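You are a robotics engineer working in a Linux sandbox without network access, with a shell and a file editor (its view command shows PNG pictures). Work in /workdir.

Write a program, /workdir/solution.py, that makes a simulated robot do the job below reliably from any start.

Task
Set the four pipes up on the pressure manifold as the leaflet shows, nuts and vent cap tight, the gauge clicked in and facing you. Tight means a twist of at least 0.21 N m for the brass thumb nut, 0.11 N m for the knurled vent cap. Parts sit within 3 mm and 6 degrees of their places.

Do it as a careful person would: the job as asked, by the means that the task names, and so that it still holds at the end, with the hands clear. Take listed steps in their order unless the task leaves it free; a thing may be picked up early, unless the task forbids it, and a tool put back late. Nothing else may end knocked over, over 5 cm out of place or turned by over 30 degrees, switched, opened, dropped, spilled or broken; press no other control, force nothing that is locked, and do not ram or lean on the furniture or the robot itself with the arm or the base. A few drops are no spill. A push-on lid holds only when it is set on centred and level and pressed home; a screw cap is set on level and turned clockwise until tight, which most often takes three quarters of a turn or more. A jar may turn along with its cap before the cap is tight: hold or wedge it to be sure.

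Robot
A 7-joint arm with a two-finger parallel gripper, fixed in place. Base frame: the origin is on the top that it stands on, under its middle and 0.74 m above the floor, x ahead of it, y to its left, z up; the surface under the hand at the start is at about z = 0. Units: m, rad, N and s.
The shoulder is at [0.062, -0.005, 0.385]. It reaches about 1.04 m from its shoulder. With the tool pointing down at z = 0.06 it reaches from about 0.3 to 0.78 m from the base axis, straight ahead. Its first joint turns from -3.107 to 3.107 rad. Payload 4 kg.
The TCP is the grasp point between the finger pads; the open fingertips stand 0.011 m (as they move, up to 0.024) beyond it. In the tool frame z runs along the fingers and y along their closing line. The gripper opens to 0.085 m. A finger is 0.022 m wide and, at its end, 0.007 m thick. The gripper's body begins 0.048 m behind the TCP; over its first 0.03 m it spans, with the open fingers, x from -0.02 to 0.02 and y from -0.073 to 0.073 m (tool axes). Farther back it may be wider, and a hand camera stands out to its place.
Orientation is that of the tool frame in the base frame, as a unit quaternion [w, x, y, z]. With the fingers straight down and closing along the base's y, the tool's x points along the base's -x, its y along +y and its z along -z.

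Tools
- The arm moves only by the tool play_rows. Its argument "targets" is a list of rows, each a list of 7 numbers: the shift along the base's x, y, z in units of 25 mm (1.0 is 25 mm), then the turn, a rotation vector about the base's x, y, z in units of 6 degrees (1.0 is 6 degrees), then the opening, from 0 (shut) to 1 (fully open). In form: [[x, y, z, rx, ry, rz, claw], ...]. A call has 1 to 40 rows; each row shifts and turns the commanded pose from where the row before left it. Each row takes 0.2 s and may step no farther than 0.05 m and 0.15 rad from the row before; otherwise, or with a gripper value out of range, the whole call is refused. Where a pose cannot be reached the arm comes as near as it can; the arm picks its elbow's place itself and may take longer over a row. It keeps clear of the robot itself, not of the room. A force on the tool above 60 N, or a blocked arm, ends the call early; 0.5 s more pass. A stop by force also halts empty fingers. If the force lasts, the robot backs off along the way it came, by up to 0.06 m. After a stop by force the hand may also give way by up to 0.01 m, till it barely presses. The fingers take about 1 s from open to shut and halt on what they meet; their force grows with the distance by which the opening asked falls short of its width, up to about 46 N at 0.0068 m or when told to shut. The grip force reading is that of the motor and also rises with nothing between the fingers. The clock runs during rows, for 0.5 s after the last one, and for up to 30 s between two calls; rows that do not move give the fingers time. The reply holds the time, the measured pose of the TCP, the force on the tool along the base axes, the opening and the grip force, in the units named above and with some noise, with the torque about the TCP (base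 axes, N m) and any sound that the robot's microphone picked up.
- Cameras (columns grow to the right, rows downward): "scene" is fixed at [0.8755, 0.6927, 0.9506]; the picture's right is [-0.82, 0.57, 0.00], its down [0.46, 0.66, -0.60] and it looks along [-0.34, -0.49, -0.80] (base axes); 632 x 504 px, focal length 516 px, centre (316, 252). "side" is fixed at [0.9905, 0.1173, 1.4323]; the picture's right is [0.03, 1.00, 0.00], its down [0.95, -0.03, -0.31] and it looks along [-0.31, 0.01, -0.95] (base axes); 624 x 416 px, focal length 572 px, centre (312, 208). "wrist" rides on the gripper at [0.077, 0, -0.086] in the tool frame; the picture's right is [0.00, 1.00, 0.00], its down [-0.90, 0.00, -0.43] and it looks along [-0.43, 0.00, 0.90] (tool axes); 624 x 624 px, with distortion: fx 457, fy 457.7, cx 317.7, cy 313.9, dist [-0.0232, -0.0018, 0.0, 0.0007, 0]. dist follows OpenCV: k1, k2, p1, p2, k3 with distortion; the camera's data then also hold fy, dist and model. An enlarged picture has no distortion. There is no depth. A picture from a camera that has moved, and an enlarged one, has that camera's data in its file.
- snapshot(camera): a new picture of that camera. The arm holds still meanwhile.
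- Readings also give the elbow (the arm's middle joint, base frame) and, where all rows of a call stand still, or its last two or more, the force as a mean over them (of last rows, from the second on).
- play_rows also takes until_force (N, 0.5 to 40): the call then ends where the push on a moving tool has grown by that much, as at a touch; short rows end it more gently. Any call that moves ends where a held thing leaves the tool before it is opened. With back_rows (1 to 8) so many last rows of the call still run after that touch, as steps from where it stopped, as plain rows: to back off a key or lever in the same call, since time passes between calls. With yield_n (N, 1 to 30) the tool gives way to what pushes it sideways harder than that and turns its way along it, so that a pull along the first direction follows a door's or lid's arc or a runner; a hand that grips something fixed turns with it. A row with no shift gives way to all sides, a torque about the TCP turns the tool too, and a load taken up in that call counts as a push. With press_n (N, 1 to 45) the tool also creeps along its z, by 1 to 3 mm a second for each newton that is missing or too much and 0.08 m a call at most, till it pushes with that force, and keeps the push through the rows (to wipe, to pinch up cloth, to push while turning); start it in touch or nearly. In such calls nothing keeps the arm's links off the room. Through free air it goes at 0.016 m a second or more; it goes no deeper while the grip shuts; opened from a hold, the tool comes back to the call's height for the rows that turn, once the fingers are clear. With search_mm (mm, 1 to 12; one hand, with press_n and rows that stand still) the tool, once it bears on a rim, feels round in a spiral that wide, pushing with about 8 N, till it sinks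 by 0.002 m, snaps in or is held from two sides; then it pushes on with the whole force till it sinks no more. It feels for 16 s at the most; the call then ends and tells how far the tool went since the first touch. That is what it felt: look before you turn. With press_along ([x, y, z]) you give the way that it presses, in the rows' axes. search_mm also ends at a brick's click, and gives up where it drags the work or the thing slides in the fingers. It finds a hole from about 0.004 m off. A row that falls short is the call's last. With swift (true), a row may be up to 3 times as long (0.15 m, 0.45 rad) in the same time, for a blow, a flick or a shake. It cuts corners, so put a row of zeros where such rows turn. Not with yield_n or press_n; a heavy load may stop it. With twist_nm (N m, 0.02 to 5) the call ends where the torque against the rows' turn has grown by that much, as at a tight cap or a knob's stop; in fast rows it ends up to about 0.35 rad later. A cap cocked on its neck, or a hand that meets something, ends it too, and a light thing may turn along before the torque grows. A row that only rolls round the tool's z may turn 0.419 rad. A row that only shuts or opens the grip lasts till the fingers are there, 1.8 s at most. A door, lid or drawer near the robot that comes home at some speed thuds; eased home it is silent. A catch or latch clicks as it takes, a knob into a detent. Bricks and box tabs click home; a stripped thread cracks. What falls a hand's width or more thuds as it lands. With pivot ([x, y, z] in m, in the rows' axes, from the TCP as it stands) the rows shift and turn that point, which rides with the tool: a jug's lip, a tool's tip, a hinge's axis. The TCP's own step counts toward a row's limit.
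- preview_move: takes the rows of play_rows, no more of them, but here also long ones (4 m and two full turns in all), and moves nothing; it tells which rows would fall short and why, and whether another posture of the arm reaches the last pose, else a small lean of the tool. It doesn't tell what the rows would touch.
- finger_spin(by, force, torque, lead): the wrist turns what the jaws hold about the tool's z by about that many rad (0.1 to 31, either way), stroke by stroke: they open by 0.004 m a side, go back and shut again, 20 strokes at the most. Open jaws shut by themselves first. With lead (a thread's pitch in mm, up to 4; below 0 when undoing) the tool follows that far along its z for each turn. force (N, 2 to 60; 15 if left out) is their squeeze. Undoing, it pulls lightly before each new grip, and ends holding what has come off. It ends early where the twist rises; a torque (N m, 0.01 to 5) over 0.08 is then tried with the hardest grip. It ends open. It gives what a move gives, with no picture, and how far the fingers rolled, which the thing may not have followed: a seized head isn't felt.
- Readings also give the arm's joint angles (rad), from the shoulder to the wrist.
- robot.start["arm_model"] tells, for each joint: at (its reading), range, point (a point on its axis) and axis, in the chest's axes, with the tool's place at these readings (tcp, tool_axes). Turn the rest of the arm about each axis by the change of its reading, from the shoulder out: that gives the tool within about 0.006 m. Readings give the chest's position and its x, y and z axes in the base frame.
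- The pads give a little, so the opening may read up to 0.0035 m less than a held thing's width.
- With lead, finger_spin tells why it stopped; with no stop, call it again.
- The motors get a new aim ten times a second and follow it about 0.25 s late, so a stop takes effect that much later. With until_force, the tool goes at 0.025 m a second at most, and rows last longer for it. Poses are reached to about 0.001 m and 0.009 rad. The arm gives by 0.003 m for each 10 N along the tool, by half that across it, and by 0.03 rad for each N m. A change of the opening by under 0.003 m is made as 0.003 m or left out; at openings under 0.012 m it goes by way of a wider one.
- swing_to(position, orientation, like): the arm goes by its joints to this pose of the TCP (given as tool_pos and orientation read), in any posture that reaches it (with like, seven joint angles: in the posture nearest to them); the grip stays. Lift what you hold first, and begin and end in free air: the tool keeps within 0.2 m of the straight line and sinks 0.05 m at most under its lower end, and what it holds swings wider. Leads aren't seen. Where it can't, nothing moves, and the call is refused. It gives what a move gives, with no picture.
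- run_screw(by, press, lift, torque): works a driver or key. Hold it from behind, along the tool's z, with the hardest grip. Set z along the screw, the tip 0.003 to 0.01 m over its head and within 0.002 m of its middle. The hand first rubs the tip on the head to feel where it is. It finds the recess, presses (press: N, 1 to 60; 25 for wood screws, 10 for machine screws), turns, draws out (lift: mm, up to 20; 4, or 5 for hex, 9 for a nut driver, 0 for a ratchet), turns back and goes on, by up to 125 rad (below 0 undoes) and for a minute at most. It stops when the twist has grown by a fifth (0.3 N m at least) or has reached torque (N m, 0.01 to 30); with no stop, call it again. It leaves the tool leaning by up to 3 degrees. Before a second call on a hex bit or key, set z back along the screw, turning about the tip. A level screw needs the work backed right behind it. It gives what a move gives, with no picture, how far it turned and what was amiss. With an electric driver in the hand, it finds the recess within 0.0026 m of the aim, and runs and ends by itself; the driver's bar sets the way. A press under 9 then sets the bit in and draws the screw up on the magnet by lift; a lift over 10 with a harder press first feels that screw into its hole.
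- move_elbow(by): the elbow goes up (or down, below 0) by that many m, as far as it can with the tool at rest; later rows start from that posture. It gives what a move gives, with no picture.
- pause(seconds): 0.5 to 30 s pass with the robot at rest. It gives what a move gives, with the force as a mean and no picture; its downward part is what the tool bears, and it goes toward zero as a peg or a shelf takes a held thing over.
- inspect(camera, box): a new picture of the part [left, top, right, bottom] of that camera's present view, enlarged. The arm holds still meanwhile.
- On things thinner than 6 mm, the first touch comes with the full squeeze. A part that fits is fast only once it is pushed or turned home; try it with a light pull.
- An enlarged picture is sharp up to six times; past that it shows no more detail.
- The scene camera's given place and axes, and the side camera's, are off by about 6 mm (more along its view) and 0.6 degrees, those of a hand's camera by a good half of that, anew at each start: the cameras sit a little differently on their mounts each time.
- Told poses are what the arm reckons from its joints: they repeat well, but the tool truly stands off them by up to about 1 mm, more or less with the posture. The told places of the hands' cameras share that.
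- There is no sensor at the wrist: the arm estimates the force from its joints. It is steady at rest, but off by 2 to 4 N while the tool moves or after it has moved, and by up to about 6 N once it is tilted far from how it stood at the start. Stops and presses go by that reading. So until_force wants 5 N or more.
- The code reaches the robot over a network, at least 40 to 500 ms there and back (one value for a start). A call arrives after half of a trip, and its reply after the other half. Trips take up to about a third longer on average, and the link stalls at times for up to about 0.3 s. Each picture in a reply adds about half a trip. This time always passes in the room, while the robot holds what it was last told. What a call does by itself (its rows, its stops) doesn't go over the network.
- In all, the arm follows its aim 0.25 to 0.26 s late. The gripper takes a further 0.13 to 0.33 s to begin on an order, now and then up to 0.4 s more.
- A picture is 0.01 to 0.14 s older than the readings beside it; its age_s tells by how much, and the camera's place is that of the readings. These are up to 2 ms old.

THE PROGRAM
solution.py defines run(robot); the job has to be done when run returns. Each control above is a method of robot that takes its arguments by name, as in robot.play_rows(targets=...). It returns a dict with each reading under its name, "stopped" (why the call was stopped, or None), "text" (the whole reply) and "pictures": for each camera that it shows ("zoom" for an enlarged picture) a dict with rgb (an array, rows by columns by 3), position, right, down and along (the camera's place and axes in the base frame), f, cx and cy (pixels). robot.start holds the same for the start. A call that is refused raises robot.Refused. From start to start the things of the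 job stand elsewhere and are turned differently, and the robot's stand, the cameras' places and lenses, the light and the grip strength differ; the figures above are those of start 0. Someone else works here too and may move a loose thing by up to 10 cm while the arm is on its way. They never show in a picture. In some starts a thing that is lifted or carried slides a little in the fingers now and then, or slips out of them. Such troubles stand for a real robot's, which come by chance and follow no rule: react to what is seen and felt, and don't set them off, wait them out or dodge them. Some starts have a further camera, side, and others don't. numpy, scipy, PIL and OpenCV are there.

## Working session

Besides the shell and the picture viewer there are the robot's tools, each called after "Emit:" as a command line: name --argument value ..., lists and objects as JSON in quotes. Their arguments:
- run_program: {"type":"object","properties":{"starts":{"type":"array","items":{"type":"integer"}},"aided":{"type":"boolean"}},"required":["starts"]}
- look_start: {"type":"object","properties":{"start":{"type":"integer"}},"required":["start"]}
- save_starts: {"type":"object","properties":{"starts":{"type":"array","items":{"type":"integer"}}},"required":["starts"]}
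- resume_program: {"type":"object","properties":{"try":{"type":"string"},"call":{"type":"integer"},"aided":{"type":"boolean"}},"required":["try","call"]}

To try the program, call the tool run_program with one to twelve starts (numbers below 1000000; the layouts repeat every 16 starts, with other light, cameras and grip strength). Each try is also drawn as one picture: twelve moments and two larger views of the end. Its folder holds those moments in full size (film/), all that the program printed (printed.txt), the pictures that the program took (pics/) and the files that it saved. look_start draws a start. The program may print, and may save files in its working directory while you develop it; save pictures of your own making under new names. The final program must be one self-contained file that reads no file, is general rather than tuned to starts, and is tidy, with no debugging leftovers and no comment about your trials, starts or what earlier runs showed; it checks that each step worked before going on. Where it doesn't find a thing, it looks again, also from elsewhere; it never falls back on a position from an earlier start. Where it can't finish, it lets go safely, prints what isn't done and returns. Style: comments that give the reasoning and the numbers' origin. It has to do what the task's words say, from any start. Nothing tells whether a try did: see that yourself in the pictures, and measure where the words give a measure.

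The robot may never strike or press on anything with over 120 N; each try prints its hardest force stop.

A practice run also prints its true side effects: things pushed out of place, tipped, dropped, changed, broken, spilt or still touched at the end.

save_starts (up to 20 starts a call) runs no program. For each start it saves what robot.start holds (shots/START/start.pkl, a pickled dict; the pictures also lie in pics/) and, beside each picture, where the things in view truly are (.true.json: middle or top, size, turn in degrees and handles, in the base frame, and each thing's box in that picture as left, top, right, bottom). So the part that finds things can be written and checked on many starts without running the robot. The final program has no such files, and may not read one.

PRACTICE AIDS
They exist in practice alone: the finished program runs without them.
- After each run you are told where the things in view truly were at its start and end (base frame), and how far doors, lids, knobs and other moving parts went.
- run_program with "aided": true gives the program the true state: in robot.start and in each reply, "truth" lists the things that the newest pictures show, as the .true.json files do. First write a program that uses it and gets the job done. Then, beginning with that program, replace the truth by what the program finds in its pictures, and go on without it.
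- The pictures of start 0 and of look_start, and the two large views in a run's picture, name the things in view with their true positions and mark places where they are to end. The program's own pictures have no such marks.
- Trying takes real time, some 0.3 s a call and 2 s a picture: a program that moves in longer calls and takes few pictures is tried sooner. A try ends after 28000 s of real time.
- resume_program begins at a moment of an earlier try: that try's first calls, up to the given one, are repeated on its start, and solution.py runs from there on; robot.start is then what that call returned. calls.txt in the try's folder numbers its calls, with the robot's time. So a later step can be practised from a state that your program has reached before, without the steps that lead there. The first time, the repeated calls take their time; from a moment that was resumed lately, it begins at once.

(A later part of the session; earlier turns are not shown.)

```bash
cd /workdir && ls -la . src dev && wc -l src/*.py && cat build.py
```

```text
.:
total 276
drwxr-xr-x 10 agent agent   4096 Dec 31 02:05 .
drwxr-xr-x 22 root  root    4096 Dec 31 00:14 ..
drwxr-xr-x  2 agent agent   4096 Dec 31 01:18 __pycache__
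-rw-r--r--  1 agent agent    956 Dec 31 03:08 build.py
-rw-r--r--  1 agent agent   1764 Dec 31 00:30 cal0.py
drwxr-xr-x  2 agent agent   4096 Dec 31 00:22 dbg
drwxr-xr-x  2 agent agent   4096 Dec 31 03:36 dev
-rw-r--r--  1 agent agent    839 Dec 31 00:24 kin0.py
-rw-r--r--  1 agent agent  90106 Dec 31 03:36 lib.py
-rw-r--r--  1 agent agent   3981 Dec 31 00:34 meas.py
-rw-r--r--  1 agent agent   1979 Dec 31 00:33 meas1.py
-rw-r--r--  1 agent agent   1778 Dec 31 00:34 meas2.py
-rw-r--r--  1 agent agent    822 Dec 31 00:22 mont.py
drwxr-xr-x  2 agent agent   4096 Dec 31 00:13 pics
drwxr-xr-x 51 agent agent   4096 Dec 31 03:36 runs
drwxr-xr-x 18 agent agent   4096 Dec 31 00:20 shots
-rw-r--r--  1 agent agent    453 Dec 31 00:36 show.py
-rw-r--r--  1 agent agent 103588 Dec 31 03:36 solution.py
drwxr-xr-x  2 agent agent   4096 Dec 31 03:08 src
drwxr-xr-x  3 agent agent   4096 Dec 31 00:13 start0
-rw-r--r--  1 agent agent   5113 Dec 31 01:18 xlib.py

dev:
total 48
drwxr-xr-x  2 agent agent 4096 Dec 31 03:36 .
drwxr-xr-x 10 agent agent 4096 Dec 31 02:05 ..
-rw-r--r--  1 agent agent  487 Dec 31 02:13 data.py
-rw-r--r--  1 agent agent 3714 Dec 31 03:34 log.py
-rw-r--r--  1 agent agent 2291 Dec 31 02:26 percep.py
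-rw-r--r--  1 agent agent 2232 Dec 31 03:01 plans.py
-rw-r--r--  1 agent agent  538 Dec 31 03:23 see.py
-rw-r--r--  1 agent agent 1009 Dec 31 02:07 survey0.py
-rw-r--r--  1 agent agent 1327 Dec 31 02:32 survey1.py
-rw-r--r--  1 agent agent 1569 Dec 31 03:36 t_capgauge.py
-rw-r--r--  1 agent agent 1143 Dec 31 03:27 t_gasket.py
-rw-r--r--  1 agent agent 2679 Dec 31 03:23 viz.py

src:
total 124
drwxr-xr-x  2 agent agent  4096 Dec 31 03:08 .
drwxr-xr-x 10 agent agent  4096 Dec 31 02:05 ..
-rw-r--r--  1 agent agent   237 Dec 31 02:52 00_head.py
-rw-r--r--  1 agent agent  6395 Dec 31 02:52 10_geom.py
-rw-r--r--  1 agent agent  8590 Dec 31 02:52 20_arm.py
-rw-r--r--  1 agent agent  6464 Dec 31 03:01 25_parts.py
-rw-r--r--  1 agent agent  3698 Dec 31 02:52 30_view.py
-rw-r--r--  1 agent agent  9424 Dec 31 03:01 35_fit.py
-rw-r--r--  1 agent agent  9596 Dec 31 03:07 40_search.py
-rw-r--r--  1 agent agent  3772 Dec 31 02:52 45_room.py
-rw-r--r--  1 agent agent  5335 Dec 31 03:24 47_grips.py
-rw-r--r--  1 agent agent  4166 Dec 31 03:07 48_plans.py
-rw-r--r--  1 agent agent 15413 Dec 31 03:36 50_bench.py
-rw-r--r--  1 agent agent  6747 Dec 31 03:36 60_hands.py
-rw-r--r--  1 agent agent  2429 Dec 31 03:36 65_gasket.py
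-rw-r--r--  1 agent agent  7814 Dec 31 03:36 70_job.py
   11 src/00_head.py
  173 src/10_geom.py
  186 src/20_arm.py
  129 src/25_parts.py
   75 src/30_view.py
  150 src/35_fit.py
  175 src/40_search.py
   74 src/45_room.py
  101 src/47_grips.py
   72 src/48_plans.py
  293 src/50_bench.py
  137 src/60_hands.py
   40 src/65_gasket.py
  147 src/70_job.py
 1763 total
import sys,glob,pickle
import numpy as np
# build.py [dev tail [RUN CALL]]: src/*.py -> lib.py and solution.py (+ dev/log.py + tail; with RUN CALL the logged state is embedded)
parts=[open(f).read().rstrip()+'\n' for f in sorted(glob.glob('/workdir/src/*.py'))]
text='\n\n'.join(parts)
open('/workdir/lib.py','w').write(text)
def plain(x):
    if isinstance(x,np.ndarray): return x.tolist()
    if isinstance(x,dict): return {k:plain(v) for k,v in x.items()}
    if isinstance(x,(list,tuple)): return [plain(v) for v in x]
    return x.item() if isinstance(x,np.generic) else x
if len(sys.argv)>1:
    text+='\n\n'+open('/workdir/dev/log.py').read()
    if len(sys.argv)>2:
        st=pickle.load(open('/workdir/runs/%s/log.pkl'%sys.argv[2],'rb'))['states'][int(sys.argv[3])]
        text+='\nRESUME=(%s,%r)\n'%(sys.argv[3],plain(st))
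    else: text+='\nRESUME=None\n'
    text+='\n\n'+open(sys.argv[1]).read()
open('/workdir/solution.py','w').write(text)
```

```bash
cd /workdir && cat src/00_head.py src/10_geom.py src/20_arm.py
```

```text
import collections
import copy
import functools
import itertools

import cv2
import numpy as np
from scipy import ndimage
from scipy.linalg import block_diag
from scipy.spatial import cKDTree
from scipy.spatial.transform import Rotation
# ---------------------------------------------------------------------------
# Poses (4 x 4 matrices, metres) and solids
# ---------------------------------------------------------------------------

MM = 0.001
UP = np.array([0.0, 0.0, 1.0])


def ramp(x, zero, one):
    return np.clip((x - zero) / (one - zero), 0, 1)


def unit(v):
    v = np.asarray(v, float)
    return v / (np.linalg.norm(v, axis=-1, keepdims=True) + 1e-12)


def turn(vector):
    return Rotation.from_rotvec(vector).as_matrix()


def turn_of(matrix):
    return Rotation.from_matrix(matrix).as_rotvec()


def pose(at=(0, 0, 0), rot=None):
    T = np.eye(4)
    T[:3, 3] = at
    if rot is not None:
        T[:3, :3] = rot
    return T


def flat_pose(x, y, z, yaw=0.0):
    return pose((x, y, z), turn(UP * yaw))


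def inverse(T):
    return pose(-T[:3, :3].T @ T[:3, 3], T[:3, :3].T)


def apply(T, points):
    return np.asarray(points) @ T[:3, :3].T + T[:3, 3]


def shifted(T, by):
    """A pose, or a stack of poses, moved along the base's axes."""
    moved = np.array(T)
    moved[..., :3, 3] += by
    return moved


def raised(T, by):
    return shifted(T, UP * by)


def heading(v):
    return np.arctan2(v[1], v[0])


def wrap(angle):
    return (angle + np.pi) % (2 * np.pi) - np.pi


def angle_between(a, b):
    return np.arccos(np.clip(unit(a) @ unit(b), -1, 1))


def tilt_of(T):
    return angle_between(T[:3, 2], UP)


def turn_onto(a, b):
    """The shortest turn that takes direction a to direction b."""
    axis = np.cross(a, b)
    if np.linalg.norm(axis) < 1e-9:
        axis = np.cross(a, (0.6, 0.8, 0.1))
    return turn(unit(axis) * angle_between(a, b))


class Lathe:
    """A turned solid. Its outline is a list of (radius, height) in mm that
    starts at the bottom and runs outward, up and back in."""

    def __init__(self, outline, colour=None, at=None):
        self.outline = np.array(outline, float) * MM
        self.colour = colour
        self.at = np.eye(4) if at is None else at
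        self.back = inverse(self.at)
        self.reach = np.linalg.norm(self.outline, axis=1).max()
        sides = unit(np.diff(self.outline, axis=0))
        sharp = (sides * np.roll(sides, 1, axis=0)).sum(axis=1) < 0.8
        rims = self.outline[:-1][sharp] if len(sides) > 1 else self.outline[1:]
        r, z, a = np.array([(r, z, a) for r, z in rims if r > 0
                            for a in np.linspace(0, 2 * np.pi, int(12 + 1400 * r), endpoint=False)]).T
        self.rim_points = np.c_[r * np.cos(a), r * np.sin(a), z]
        self.rim_ways = np.c_[-np.sin(a), np.cos(a), 0 * a]
        walls = []
        for p, q in zip(self.outline, self.outline[1:]):
            if q[1] - p[1] > 2 * MM:
                n = int(np.clip((q[1] - p[1]) / (3 * MM), 1, 16))
                walls += [(*(p + (q - p) * (i + 0.5) / n), (q[0] - p[0]) / (q[1] - p[1])) for i in range(n)]
        self.walls = np.array(walls).reshape(-1, 3)

    def corners(self):
        return apply(self.at, self.rim_points)

    def edges(self, eye):
        """Points that may lie on an edge as seen from eye, and their tangents."""
        eye = apply(self.back, eye)
        r, z, slope = np.repeat(self.walls, 2, axis=0).T
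        # A wall's limb is where its normal stands square to the line of sight.
        cosine = (r + slope * (eye[2] - z)) / (np.hypot(eye[0], eye[1]) + 1e-9)
        a = heading(eye) + np.arccos(np.clip(cosine, -1, 1)) * np.resize([1, -1], len(r))
        points = np.r_[self.rim_points, np.c_[r * np.cos(a), r * np.sin(a), z]]
        ways = np.r_[self.rim_ways, np.c_[slope * np.cos(a), slope * np.sin(a), 1 + 0 * a]]
        return apply(self.at, points), ways @ self.at[:3, :3].T

    def hit(self, eye, rays):
        """How far each unit ray runs from eye before it meets the solid."""
        eye, rays = apply(self.back, eye), rays @ self.at[:3, :3]
        depth = np.full(len(rays), np.inf)
        near = eye @ eye - (rays @ eye) ** 2 < self.reach ** 2
        if not near.any():
            return depth
        dx, dy, dz = rays[near].T[:, :, None]
        (r0, z0), (r1, z1) = self.outline[:-1].T, self.outline[1:].T
        level = np.abs(z1 - z0) < 1e-9
        with np.errstate(all="ignore"):
            t = (z0[level] - eye[2]) / dz
            r = np.hypot(eye[0] + t * dx, eye[1] + t * dy)
            found = [np.where((t > 0) & ((r - r0[level]) * (r - r1[level]) <= 0), t, np.inf)]
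            r0, z0, r1, z1 = r0[~level], z0[~level], r1[~level], z1[~level]
            slope = (r1 - r0) / (z1 - z0)
            at_eye = r0 + slope * (eye[2] - z0)
            a = dx ** 2 + dy ** 2 - (slope * dz) ** 2
            b = eye[0] * dx + eye[1] * dy - at_eye * slope * dz
            root = np.sqrt(b ** 2 - a * (eye[0] ** 2 + eye[1] ** 2 - at_eye ** 2))
            for t in ((-b - root) / a, (-b + root) / a):
                z = eye[2] + t * dz
                found.append(np.where((t > 0) & ((z - z0) * (z - z1) <= 0), t, np.inf))
        depth[near] = np.hstack(found).min(axis=1)
        return depth


class Block:
    """A box between two corners, given in mm."""

    def __init__(self, low, high, colour=None, at=None):
        self.low, self.high = np.minimum(low, high) * MM, np.maximum(low, high) * MM
        self.colour = colour
        self.at = np.eye(4) if at is None else at
        self.back = inverse(self.at)

    def corners(self):
        return apply(self.at, np.stack(np.meshgrid(*zip(self.low, self.high)), -1).reshape(-1, 3))

    def edges(self, eye):
        """Points along the twelve edges, and the edges' directions."""
        points, ways = [], []
        for k in range(3):
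            n = int(np.ceil((self.high[k] - self.low[k]) / (6 * MM)))
            spans = list(zip(self.low, self.high))
            spans[k] = self.low[k] + (self.high[k] - self.low[k]) * (np.arange(n) + 0.5) / n
            points.append(np.stack(np.meshgrid(*spans), -1).reshape(-1, 3))
            ways.append(np.tile(np.eye(3)[k], (4 * n, 1)))
        return apply(self.at, np.vstack(points)), np.vstack(ways) @ self.at[:3, :3].T

    def hit(self, eye, rays):
        eye, rays = apply(self.back, eye), rays @ self.at[:3, :3] + 1e-12
        a, b = (self.low - eye) / rays, (self.high - eye) / rays
        enter, leave = np.minimum(a, b).max(axis=1), np.maximum(a, b).min(axis=1)
        return np.where((enter < leave) & (enter > 0), enter, np.inf)
# ---------------------------------------------------------------------------
# The arm and the hand
# ---------------------------------------------------------------------------

# Link lengths from robot.start["arm_model"]; WRIST runs from joint 6 to the TCP.
SHOULDER = np.array([0.06, 0.0, 0.385])
UPPER_ARM, FOREARM, WRIST = 0.4208, 0.3143, 0.3095
FULL_OPEN = 0.085
# The wrist camera in the tool frame: its columns are right, down and along.
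LENS = pose((0.077, 0, -0.086), np.array([[0, 1, 0], [-0.9025, 0, -0.4308], [-0.4308, 0, 0.9025]]).T)
DOWN = np.diag([1.0, -1.0, -1.0])


def tip(width):
    """How far the fingertips stand beyond the TCP. They swing on a 57 mm link,
    from 11 mm when open to 24 mm when shut."""
    return -0.0327 + np.sqrt(0.05715 ** 2 - (width / 2 - 0.0049) ** 2)


def hand_solids(width):
    """Fingers and palm in the tool frame, as the cameras show them."""
    w, t = width / MM / 2, tip(width) / MM
    solids = [Block((-20, -38, -49), (20, 38, -102))]
    for s in (-1, 1):
        solids += [Block((-11, s * w, t), (11, s * (w + 7), t - 38)),
                   Block((-9, s * (w + 7), t - 7), (9, s * (w + 13), t - 45)),
                   Block((-14, s * w, t - 45), (14, s * (w + 32), -75)),
                   Block((-20, s * 30, -66), (20, s * (66 + w / 5), -95))]
    return solids


def skin(block, step):
    """Points on the faces of a block, about step apart."""
    spans = [np.linspace(lo, hi, int(np.ceil((hi - lo) / step)) + 1) for lo, hi in zip(block.low, block.high)]
    points = np.stack(np.meshgrid(*spans), -1).reshape(-1, 3)
    return points[(np.isclose(points, block.low) | np.isclose(points, block.high)).any(axis=1)]


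def sleeve(radius, start, end, step):
    a, z = np.meshgrid(np.arange(0, 2 * np.pi, step / radius), np.arange(start, end, -step))
    return np.c_[radius * np.cos(a.ravel()), radius * np.sin(a.ravel()), z.ravel()]


# What rides behind the palm: the gripper's round body, its plug, the camera
# with its strut, the vision module and the wrist itself.
HAND_BACK = np.vstack([sleeve(0.038, -0.102, -0.14, 0.012), sleeve(0.048, -0.14, -0.35, 0.025),
                       skin(Block((-55, -20, -84), (-32, 20, -121)), 0.011),
                       skin(Block((62, -14, -83), (98, 14, -117)), 0.01),
                       skin(Block((30, -6, -96), (62, 6, -117)), 0.012),
                       skin(Block((40, -46, -138), (76, 46, -168)), 0.02)])


@functools.lru_cache(None)
def hand_points(width):
    solids = hand_solids(width)
    return np.vstack([HAND_BACK] + [skin(b, 0.0045 if b.high[2] > -0.01 else 0.008) for b in solids])


def posture(tools):
    """The arm at each of the tool poses, with its elbow up: the places of wrist
    and elbow, and a cost that grows as the joints near their stops."""
    rot = tools[:, :3, :3]
    wrist = tools[:, :3, 3] - WRIST * rot[:, :, 2]
    way = wrist - SHOULDER
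    span, flat = np.linalg.norm(way, axis=1), np.hypot(way[:, 0], way[:, 1])
    out = np.c_[way[:, :2] / flat[:, None], 0 * flat]
    cosine = (FOREARM ** 2 + span ** 2 - UPPER_ARM ** 2) / (2 * FOREARM * span)
    slope = (np.arctan2(way[:, 2], flat) - np.arccos(np.clip(cosine, -1, 1)))[:, None]
    along = np.cos(slope) * out + np.sin(slope) * UP
    over = np.cos(slope) * UP - np.sin(slope) * out
    elbow = wrist - FOREARM * along
    rel = np.stack([over, np.cross(along, over), along], 1) @ rot
    bend = np.arccos(np.clip(rel[:, 2, 2], -1, 1))
    roll = np.arctan2(rel[:, 1, 0] - rel[:, 0, 1], rel[:, 0, 0] + rel[:, 1, 1])
    # Joint 4 allows spans of 0.243 to 0.735 m, joint 6 2.04 rad and joint 7 3.05 rad.
    # An upper arm that stands upright may tip over backward, where joint 1 runs out.
    forward = ((elbow - SHOULDER) * out).sum(axis=1)
    limits = np.array([ramp(span, 0.3, 0.27), ramp(span, 0.69, 0.725), ramp(forward, 0.1, 0.06),
                       ramp(bend, 1.6, 1.85), ramp(np.abs(roll), 2.3, 2.7)])
    return wrist, elbow, np.where(limits.max(axis=0) < 1, 0.3 * limits.sum(axis=0) + 0.03 * roll ** 2, np.inf)


def to_polar(T):
    """A tool pose as radius, azimuth, height, lean (two numbers) and roll, the
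    last three taken from the arm's own plane. Blending these never winds the
    wrist past its stop. Roll 0 has the camera on the far side."""
    way = T[:3, 3] - SHOULDER
    rot = turn(-UP * heading(way)) @ T[:3, :3]
    lean = turn_onto(-UP, rot[:, 2])
    return np.r_[np.hypot(way[0], way[1]), heading(way), T[2, 3], turn_of(lean)[:2], heading(lean.T @ rot[:, 0])]


def from_polar(polar):
    radius, azimuth, z, lean_x, lean_y, roll = polar
    swing = turn(UP * azimuth)
    return pose(SHOULDER * (1, 1, 0) + swing @ (radius, 0, z),
                swing @ turn((lean_x, lean_y, 0)) @ turn(UP * roll) @ DOWN)


def blend(a, b, step, turn_step=0.12):
    """The poses of a straight move from a to b, one for each row."""
    shift, spin = b[:3, 3] - a[:3, 3], turn_of(b[:3, :3] @ a[:3, :3].T)
    n = int(max(1, np.ceil(np.linalg.norm(shift) / step), np.ceil(np.linalg.norm(spin) / turn_step)))
    return [pose(a[:3, 3] + shift * k / n, turn(spin * k / n) @ a[:3, :3]) for k in range(1, n + 1)]


class Arm:
    """Rows count from the commanded pose, so that pose is kept here as `aim`,
    beside the measured one, `tool`."""

    def __init__(self, robot):
        self.robot = robot
        self.read(robot.start)
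        self.aim = self.tool
        self.opening = self.width

    def read(self, reply):
        w, x, y, z = reply["orientation"]
        self.tool = pose(reply["tool_pos"], Rotation.from_quat([x, y, z, w]).as_matrix())
        self.width = reply["grip_width"]
        self.force = np.array(reply["force"])
        self.torque = np.array(reply["wrist_torque"])
        self.joints = reply["joint angles"]

    def call(self, name, **arguments):
        reply = getattr(self.robot, name)(**arguments)
        if "tool_pos" in reply:
            self.read(reply)
        return reply

    def rows(self, poses, openings=None):
        rows = []
        for a, b, opening in zip([self.aim] + poses, poses, openings or [self.opening] * len(poses)):
            spin = turn_of(b[:3, :3] @ a[:3, :3].T) / np.radians(6)
            rows.append([float(v) for v in (*(b - a)[:3, 3] / 0.025, *spin, min(opening / FULL_OPEN, 1))])
        return rows

    def follow(self, poses, openings=None, **options):
        """Plays one row for each pose. Returns why it stopped early, or None."""
        for k in range(0, len(poses), 40):
            some = openings and openings[k:k + 40]
            self.reply = self.call("play_rows", targets=self.rows(poses[k:k + 40], some), **options)
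            self.aim, self.opening = poses[k:k + 40][-1], some[-1] if some else self.opening
            if self.reply["stopped"]:
                self.aim = self.tool
                return self.reply["stopped"]
        return None

    def reaches(self, poses):
        """Asks the robot whether it can follow the poses."""
        some = poses[::-1][::len(poses) // 30 + 1][::-1]
        try:
            return "fall short" not in self.call("preview_move", targets=self.rows(some))["text"]
        except self.robot.Refused:
            return False

    def polar(self):
        """The aim in polar form, with a roll of near half a turn on the side where joint 7 stands."""
        polar = to_polar(self.aim)
        if abs(polar[5]) > 2 and polar[5] * self.joints[6] < 0:
            polar[5] += 2 * np.pi * np.sign(self.joints[6])
        return polar

    def line(self, to, step=0.03, **options):
        return self.follow(blend(self.aim, to, step), **options)

    def settle(self, to, within=0.5 * MM):
        """Joint friction leaves the tool up to 2 mm off its aim. Taking out the
        whole error at once only overshoots, so 70 % goes in each round."""
        for _ in range(4):
            error, spin = (to - self.tool)[:3, 3], turn_of(to[:3, :3] @ self.tool[:3, :3].T)
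            if np.abs(error).max() < within and np.linalg.norm(spin) < 12 * within:
                break
            aim = pose(self.aim[:3, 3] + 0.7 * error, turn(0.7 * spin) @ self.aim[:3, :3])
            self.line(aim, max(np.linalg.norm(error) / 3, 0.2 * MM))
        self.aim = to

    def square_up(self):
        """Swinging about, the elbow drifts sideways. Kept up, it clears the
        table, and the arm's errors are much the same each time."""
        if abs(self.joints[2]) > 0.3:
            self.call("move_elbow", by=0.3)
        self.aim = self.tool

    def grip(self, opening):
        self.follow([self.aim], [opening])
```

```bash
cd /workdir && cat src/25_parts.py src/30_view.py
```

```text
# ---------------------------------------------------------------------------
# The things of the job. All sizes are in mm, measured in close pictures.
# ---------------------------------------------------------------------------

def spot(x, y=0.0, z=0.0):
    return pose(np.array([x, y, z]) * MM)


def rod(radius, low, high, colour=None, at=None):
    return Lathe([(0, low), (radius, low), (radius, high), (0, high)], colour, at)


def mouth(radius, z, at=None):
    """The dark opening of a bore."""
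    return Lathe([(0, z), (radius, z)], "hole", at)


# The manifold's x runs from port 1 to port 4. Its front, with the numbers,
# the gauge socket and the vent, is at -y.
PORTS = [spot(x, 24) for x in (-75, -25, 25, 75)]
STUDS = [spot(x, 24) for x in (-118, 118)]
SOCKET, VENT = spot(-105, -34), spot(104.5, -34)
PIPES = {"blue pipe": "blue", "green pipe": "green", "black pipe": "black", "yellow pipe": "gold"}

# The leaflet is an A3 sheet that slopes at 59 degrees, faces -y and has its
# foot on the x axis. It is known by coloured patches of its drawings.
SHEET = pose(rot=turn((np.radians(59), 0, 0)))
DRAWN_PIPES = [SHEET @ spot(u, v) for u, v in ((-5, 80), (12.6, 77), (30, 74), (48, 71))]
PEGS = [spot(x, 75) for x in (-105, -35, 35, 105)]
HOLDER = spot(-100, 32)

SOLIDS = {
    "leaflet": [Block((-212, 0, -6), (212, 312, -0.2), None, SHEET), Block((-212, 0, 0), (212, 215, 4)),
                Block((100, 71, 0), (181, 85, 0.2), "blue", SHEET),
                Block((-42, -5, 0), (42, 5, 0.2), "blue", SHEET @ flat_pose(0.023, 0.096, 0, -0.19))]
    + [rod(r, 0, 0.2, colour, SHEET @ spot(u, v)) for r, colour, u, v in (
        (6.5, "gold", 92, 78), (6.5, "gold", 188, 78), (5.5, "red", 183, 55), (5.5, "red", 51, 50))],
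    "gasket tray": [Block((-145, -115, 0), (145, 115, 8), "grey")]
    + [Lathe([(0, 8), (15, 8), (15, 20), (12, 20), (12, 24), (0, 24)], None, at) for at in PEGS]
    + [rod(11.5, 8, 22, None, spot(x, -75)) for x in (-105, -35, 35, 105)],
    "yoke tray": [Block((-145, -105, 0), (145, 105, 8), "grey"), Block((-135, -85, 8), (135, -45, 19.5)),
                  rod(10.3, 8, 26, None, HOLDER), mouth(5.7, 26.1, HOLDER)]
    + [rod(4, 8, 22, None, spot(x, 32)) for x in (-27, 39, 105)],
    "manifold": [Block((-135, -55, 0), (135, 55, 20), "steel")]
    + [Lathe([(0, 20), (12.5, 20), (12.5, 35), (10.5, 40), (0, 40)], "gold", at) for at in PORTS]
    + [mouth(3, 40.1, at) for at in PORTS] + [rod(4, 20, 154, "steel", at) for at in STUDS]
    + [rod(10.5, 20, 38, "gold", SOCKET), Lathe([(0, 20), (9, 20), (9, 30), (4, 30), (4, 41), (0, 41)], "gold", VENT)],
    "gasket": [Lathe([(13, 0), (18.5, 0), (18.5, 3), (13, 3), (13, 0)], "red")],
    "stopper": [Lathe([(0, 0), (11, 0), (12.7, 3), (12.7, 12), (18, 12), (18, 25), (17.1, 26), (4, 26), (4, 36), (2, 39),
                       (0, 39)], "gold")],
    "yoke": [Block((-131, -17, 0), (131, 17, 10), "blue")] + [mouth(6, 10.1, spot(x)) for x in (-118, -75, -25, 25, 75, 118)],
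    "nut": [Lathe([(0, 0), (9, 0), (9, 5), (14, 5), (14.8, 6), (14.8, 15), (14, 16), (0, 16)], "gold"),
            mouth(4.25, 16.1), mouth(4.25, -0.1)],
    "cap": [Lathe([(0, 0), (13, 0), (13.8, 1), (13.6, 17), (11, 20), (0, 20)], "red"), mouth(4.5, -0.1)],
    # The gauge stands on the tip of its stem, with its dial towards -y.
    "gauge": [Lathe([(0, -10), (22, -10), (24, -8), (24, 10), (0, 10)], "black", pose((0, 0, 0.048), turn((np.pi / 2, 0, 0)))),
              Lathe([(0, 10.1), (22, 10.1)], "dial", pose((0, 0, 0.048), turn((np.pi / 2, 0, 0)))),
              Lathe([(0, 0), (4, 0), (5, 1.2), (5, 14), (7.2, 14), (7.2, 24), (0, 24)], "gold")],
}
SOLIDS.update({pipe: [rod(16, 0, 90, colour), mouth(13.3, 90.1), mouth(13.3, -0.1)] for pipe, colour in PIPES.items()})


class Thing:
    """A body of known shape at a pose."""

    def __init__(self, kind, at, solids=None):
        self.kind, self.at = kind, at
        self.solids = solids or SOLIDS[kind]
        self.hull = np.vstack([solid.corners() for solid in self.solids])
        self.middle = (self.hull.min(axis=0) + self.hull.max(axis=0)) / 2
        self.radius = np.linalg.norm(self.hull - self.middle, axis=1).max()
        # Bores, bare steel and the dial have edges, but no colour to be found by.
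        self.colours = sorted(set(colours_of(self.solids)) - {"", "hole", "steel", "dial"})
        self.grids = {}
        self.seated = False

    def move(self, at):
        self.at, self.grids = at, {}

    def placed(self, at):
        twin = copy.copy(self)
        twin.move(at)
        return twin

    def centre(self):
        return apply(self.at, self.middle)

    def corners(self):
        return apply(self.at, self.hull)

    def depths(self, eye, rays):
        """Depth along each ray (columns) to each solid (rows)."""
        eye, rays = apply(inverse(self.at), eye), rays @ self.at[:3, :3]
        return np.array([solid.hit(eye, rays) for solid in self.solids])

    def columns(self, step):
        """The grid cells that the thing covers: x and y, and the heights of its
        top and its underside there."""
        if step in self.grids:
            return self.grids[step]
        corners = self.corners()
        low, high = np.floor(corners.min(axis=0) / step), np.ceil(corners.max(axis=0) / step)
        xy = step * np.mgrid[low[0]:high[0] + 1, low[1]:high[1] + 1].reshape(2, -1).T
        ends = []
        for z in (-50.0, 50.0):
            eye = np.r_[self.centre()[:2], z]
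            depths = self.depths(eye, unit(np.c_[xy, 0 * xy[:, 0]] - eye))
            ends.append(z - np.sign(z) * depths.min(axis=0))
        met = np.isfinite(ends).all(axis=0)
        self.grids[step] = xy[met], ends[1][met], ends[0][met]
        return self.grids[step]


def colours_of(solids):
    return np.array([solid.colour or "" for solid in solids])


def first_met(things, eye, rays):
    """Depth and colour of what each ray meets first among the things."""
    depth, colour = np.full(len(rays), np.inf), np.full(len(rays), "", "U8")
    for thing in things:
        way = thing.centre() - eye
        near = np.flatnonzero(way @ way - (rays @ way) ** 2 < thing.radius ** 2)
        if len(near):
            depths = thing.depths(eye, rays[near])
            nearer = depths.min(axis=0) < depth[near]
            depth[near[nearer]] = depths.min(axis=0)[nearer]
            colour[near[nearer]] = colours_of(thing.solids)[depths.argmin(axis=0)][nearer]
    return depth, colour
# ---------------------------------------------------------------------------
# Pictures
# ---------------------------------------------------------------------------

# Each hue is a sector in the plane of log(R/G) and log(B/G): its middle and
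# half width (degrees), and how far from grey it begins. The pipes' walls
# mirror the table and go pale, hence the low figures for green and blue.
HUES = {"gold": (-80, 15, 0.2), "red": (-10, 24, 0.2), "green": (-150, 22, 0.09), "blue": (132, 24, 0.13)}
# Grey things are told by the brightness under which they lie; the table is 1.
SHADES = {"black": 0.44, "grey": 0.72}


def sample(image, at, outside=0.0):
    at = np.asarray(at, np.float32)
    return ndimage.map_coordinates(image, [at[..., 1], at[..., 0]], order=1, cval=outside)


class View:
    """One undistorted picture from the wrist camera."""

    def __init__(self, picture, tool, width, white=None):
        self.told = pose(picture["position"], Rotation.from_matrix(
            np.c_[picture["right"], picture["down"], picture["along"]]).as_matrix())
        self.tool, self.width = tool, width
        self.f = picture["f"]
        self.centre = np.array([picture["cx"], picture["cy"]]) - 0.5
        self.rgb = picture["rgb"]
        self.size = np.array(self.rgb.shape[1::-1])
        grey = self.rgb[::4, ::4].reshape(-1, 3).astype(np.float32)
        grey = grey[np.ptp(grey, axis=1) <= 0.2 * grey.max(axis=1) + 8]
        self.white = np.median(grey[grey.sum(1) >= np.percentile(grey.sum(1), 60)], axis=0) if white is None else white
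        self.maps = {}
        self.mount(np.eye(4), 0.03)

    def mount(self, correction, margin=0.012):
        """Corrects the camera's told place, and masks the hand with a margin (rad)."""
        self.camera = self.told @ correction
        self.eye, self.back = self.camera[:3, 3], inverse(self.camera)
        self.free = np.ones(self.size[::-1], np.float32)
        for solid in hand_solids(self.width):
            self.hide(apply(self.tool, solid.corners()), margin * self.f)

    def project(self, points):
        local = apply(self.back, points)
        return self.centre + self.f * local[..., :2] / np.maximum(local[..., 2:], 0.005)

    def rays(self, pixels):
        return unit(np.c_[(pixels - self.centre) / self.f, np.ones(len(pixels))]) @ self.camera[:3, :3].T

    def hide(self, corners, margin):
        """Marks the picture of a convex body as telling nothing."""
        hull = cv2.convexHull(np.round(self.project(corners)).clip(-9000, 9000).astype(np.int32))
        cv2.fillConvexPoly(self.free, hull, 0)
        cv2.polylines(self.free, [hull], True, 0, 1 + 2 * int(margin))

    def sees(self, points):
        return sample(self.free, self.project(points)) > 0.5

    def light(self):
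        """The picture with its grain smoothed and the table's colour as 1."""
        return cv2.GaussianBlur(self.rgb.astype(np.float32) / self.white, (0, 0), 0.6)

    def colour(self, name):
        """How surely each pixel has that colour, from 0 to 1."""
        if name not in self.maps:
            a, b = np.moveaxis(np.log((self.light[..., ::2] + 0.06) / (self.light[..., 1:2] + 0.06)), -1, 0)
            if name in HUES:
                middle, half, least = HUES[name]
                off = np.abs(wrap(np.arctan2(b, a) - np.radians(middle)))
                sure = ramp(np.hypot(a, b), least, 2 * least) * ramp(off, *np.radians([half + 8, half]))
            else:
                sure = ramp(self.light.mean(axis=2), SHADES[name] + 0.05, SHADES[name] - 0.05) * ramp(np.hypot(a, b), 0.3, 0.2)
            self.maps[name] = sure.astype(np.float32)
        return self.maps[name]
```

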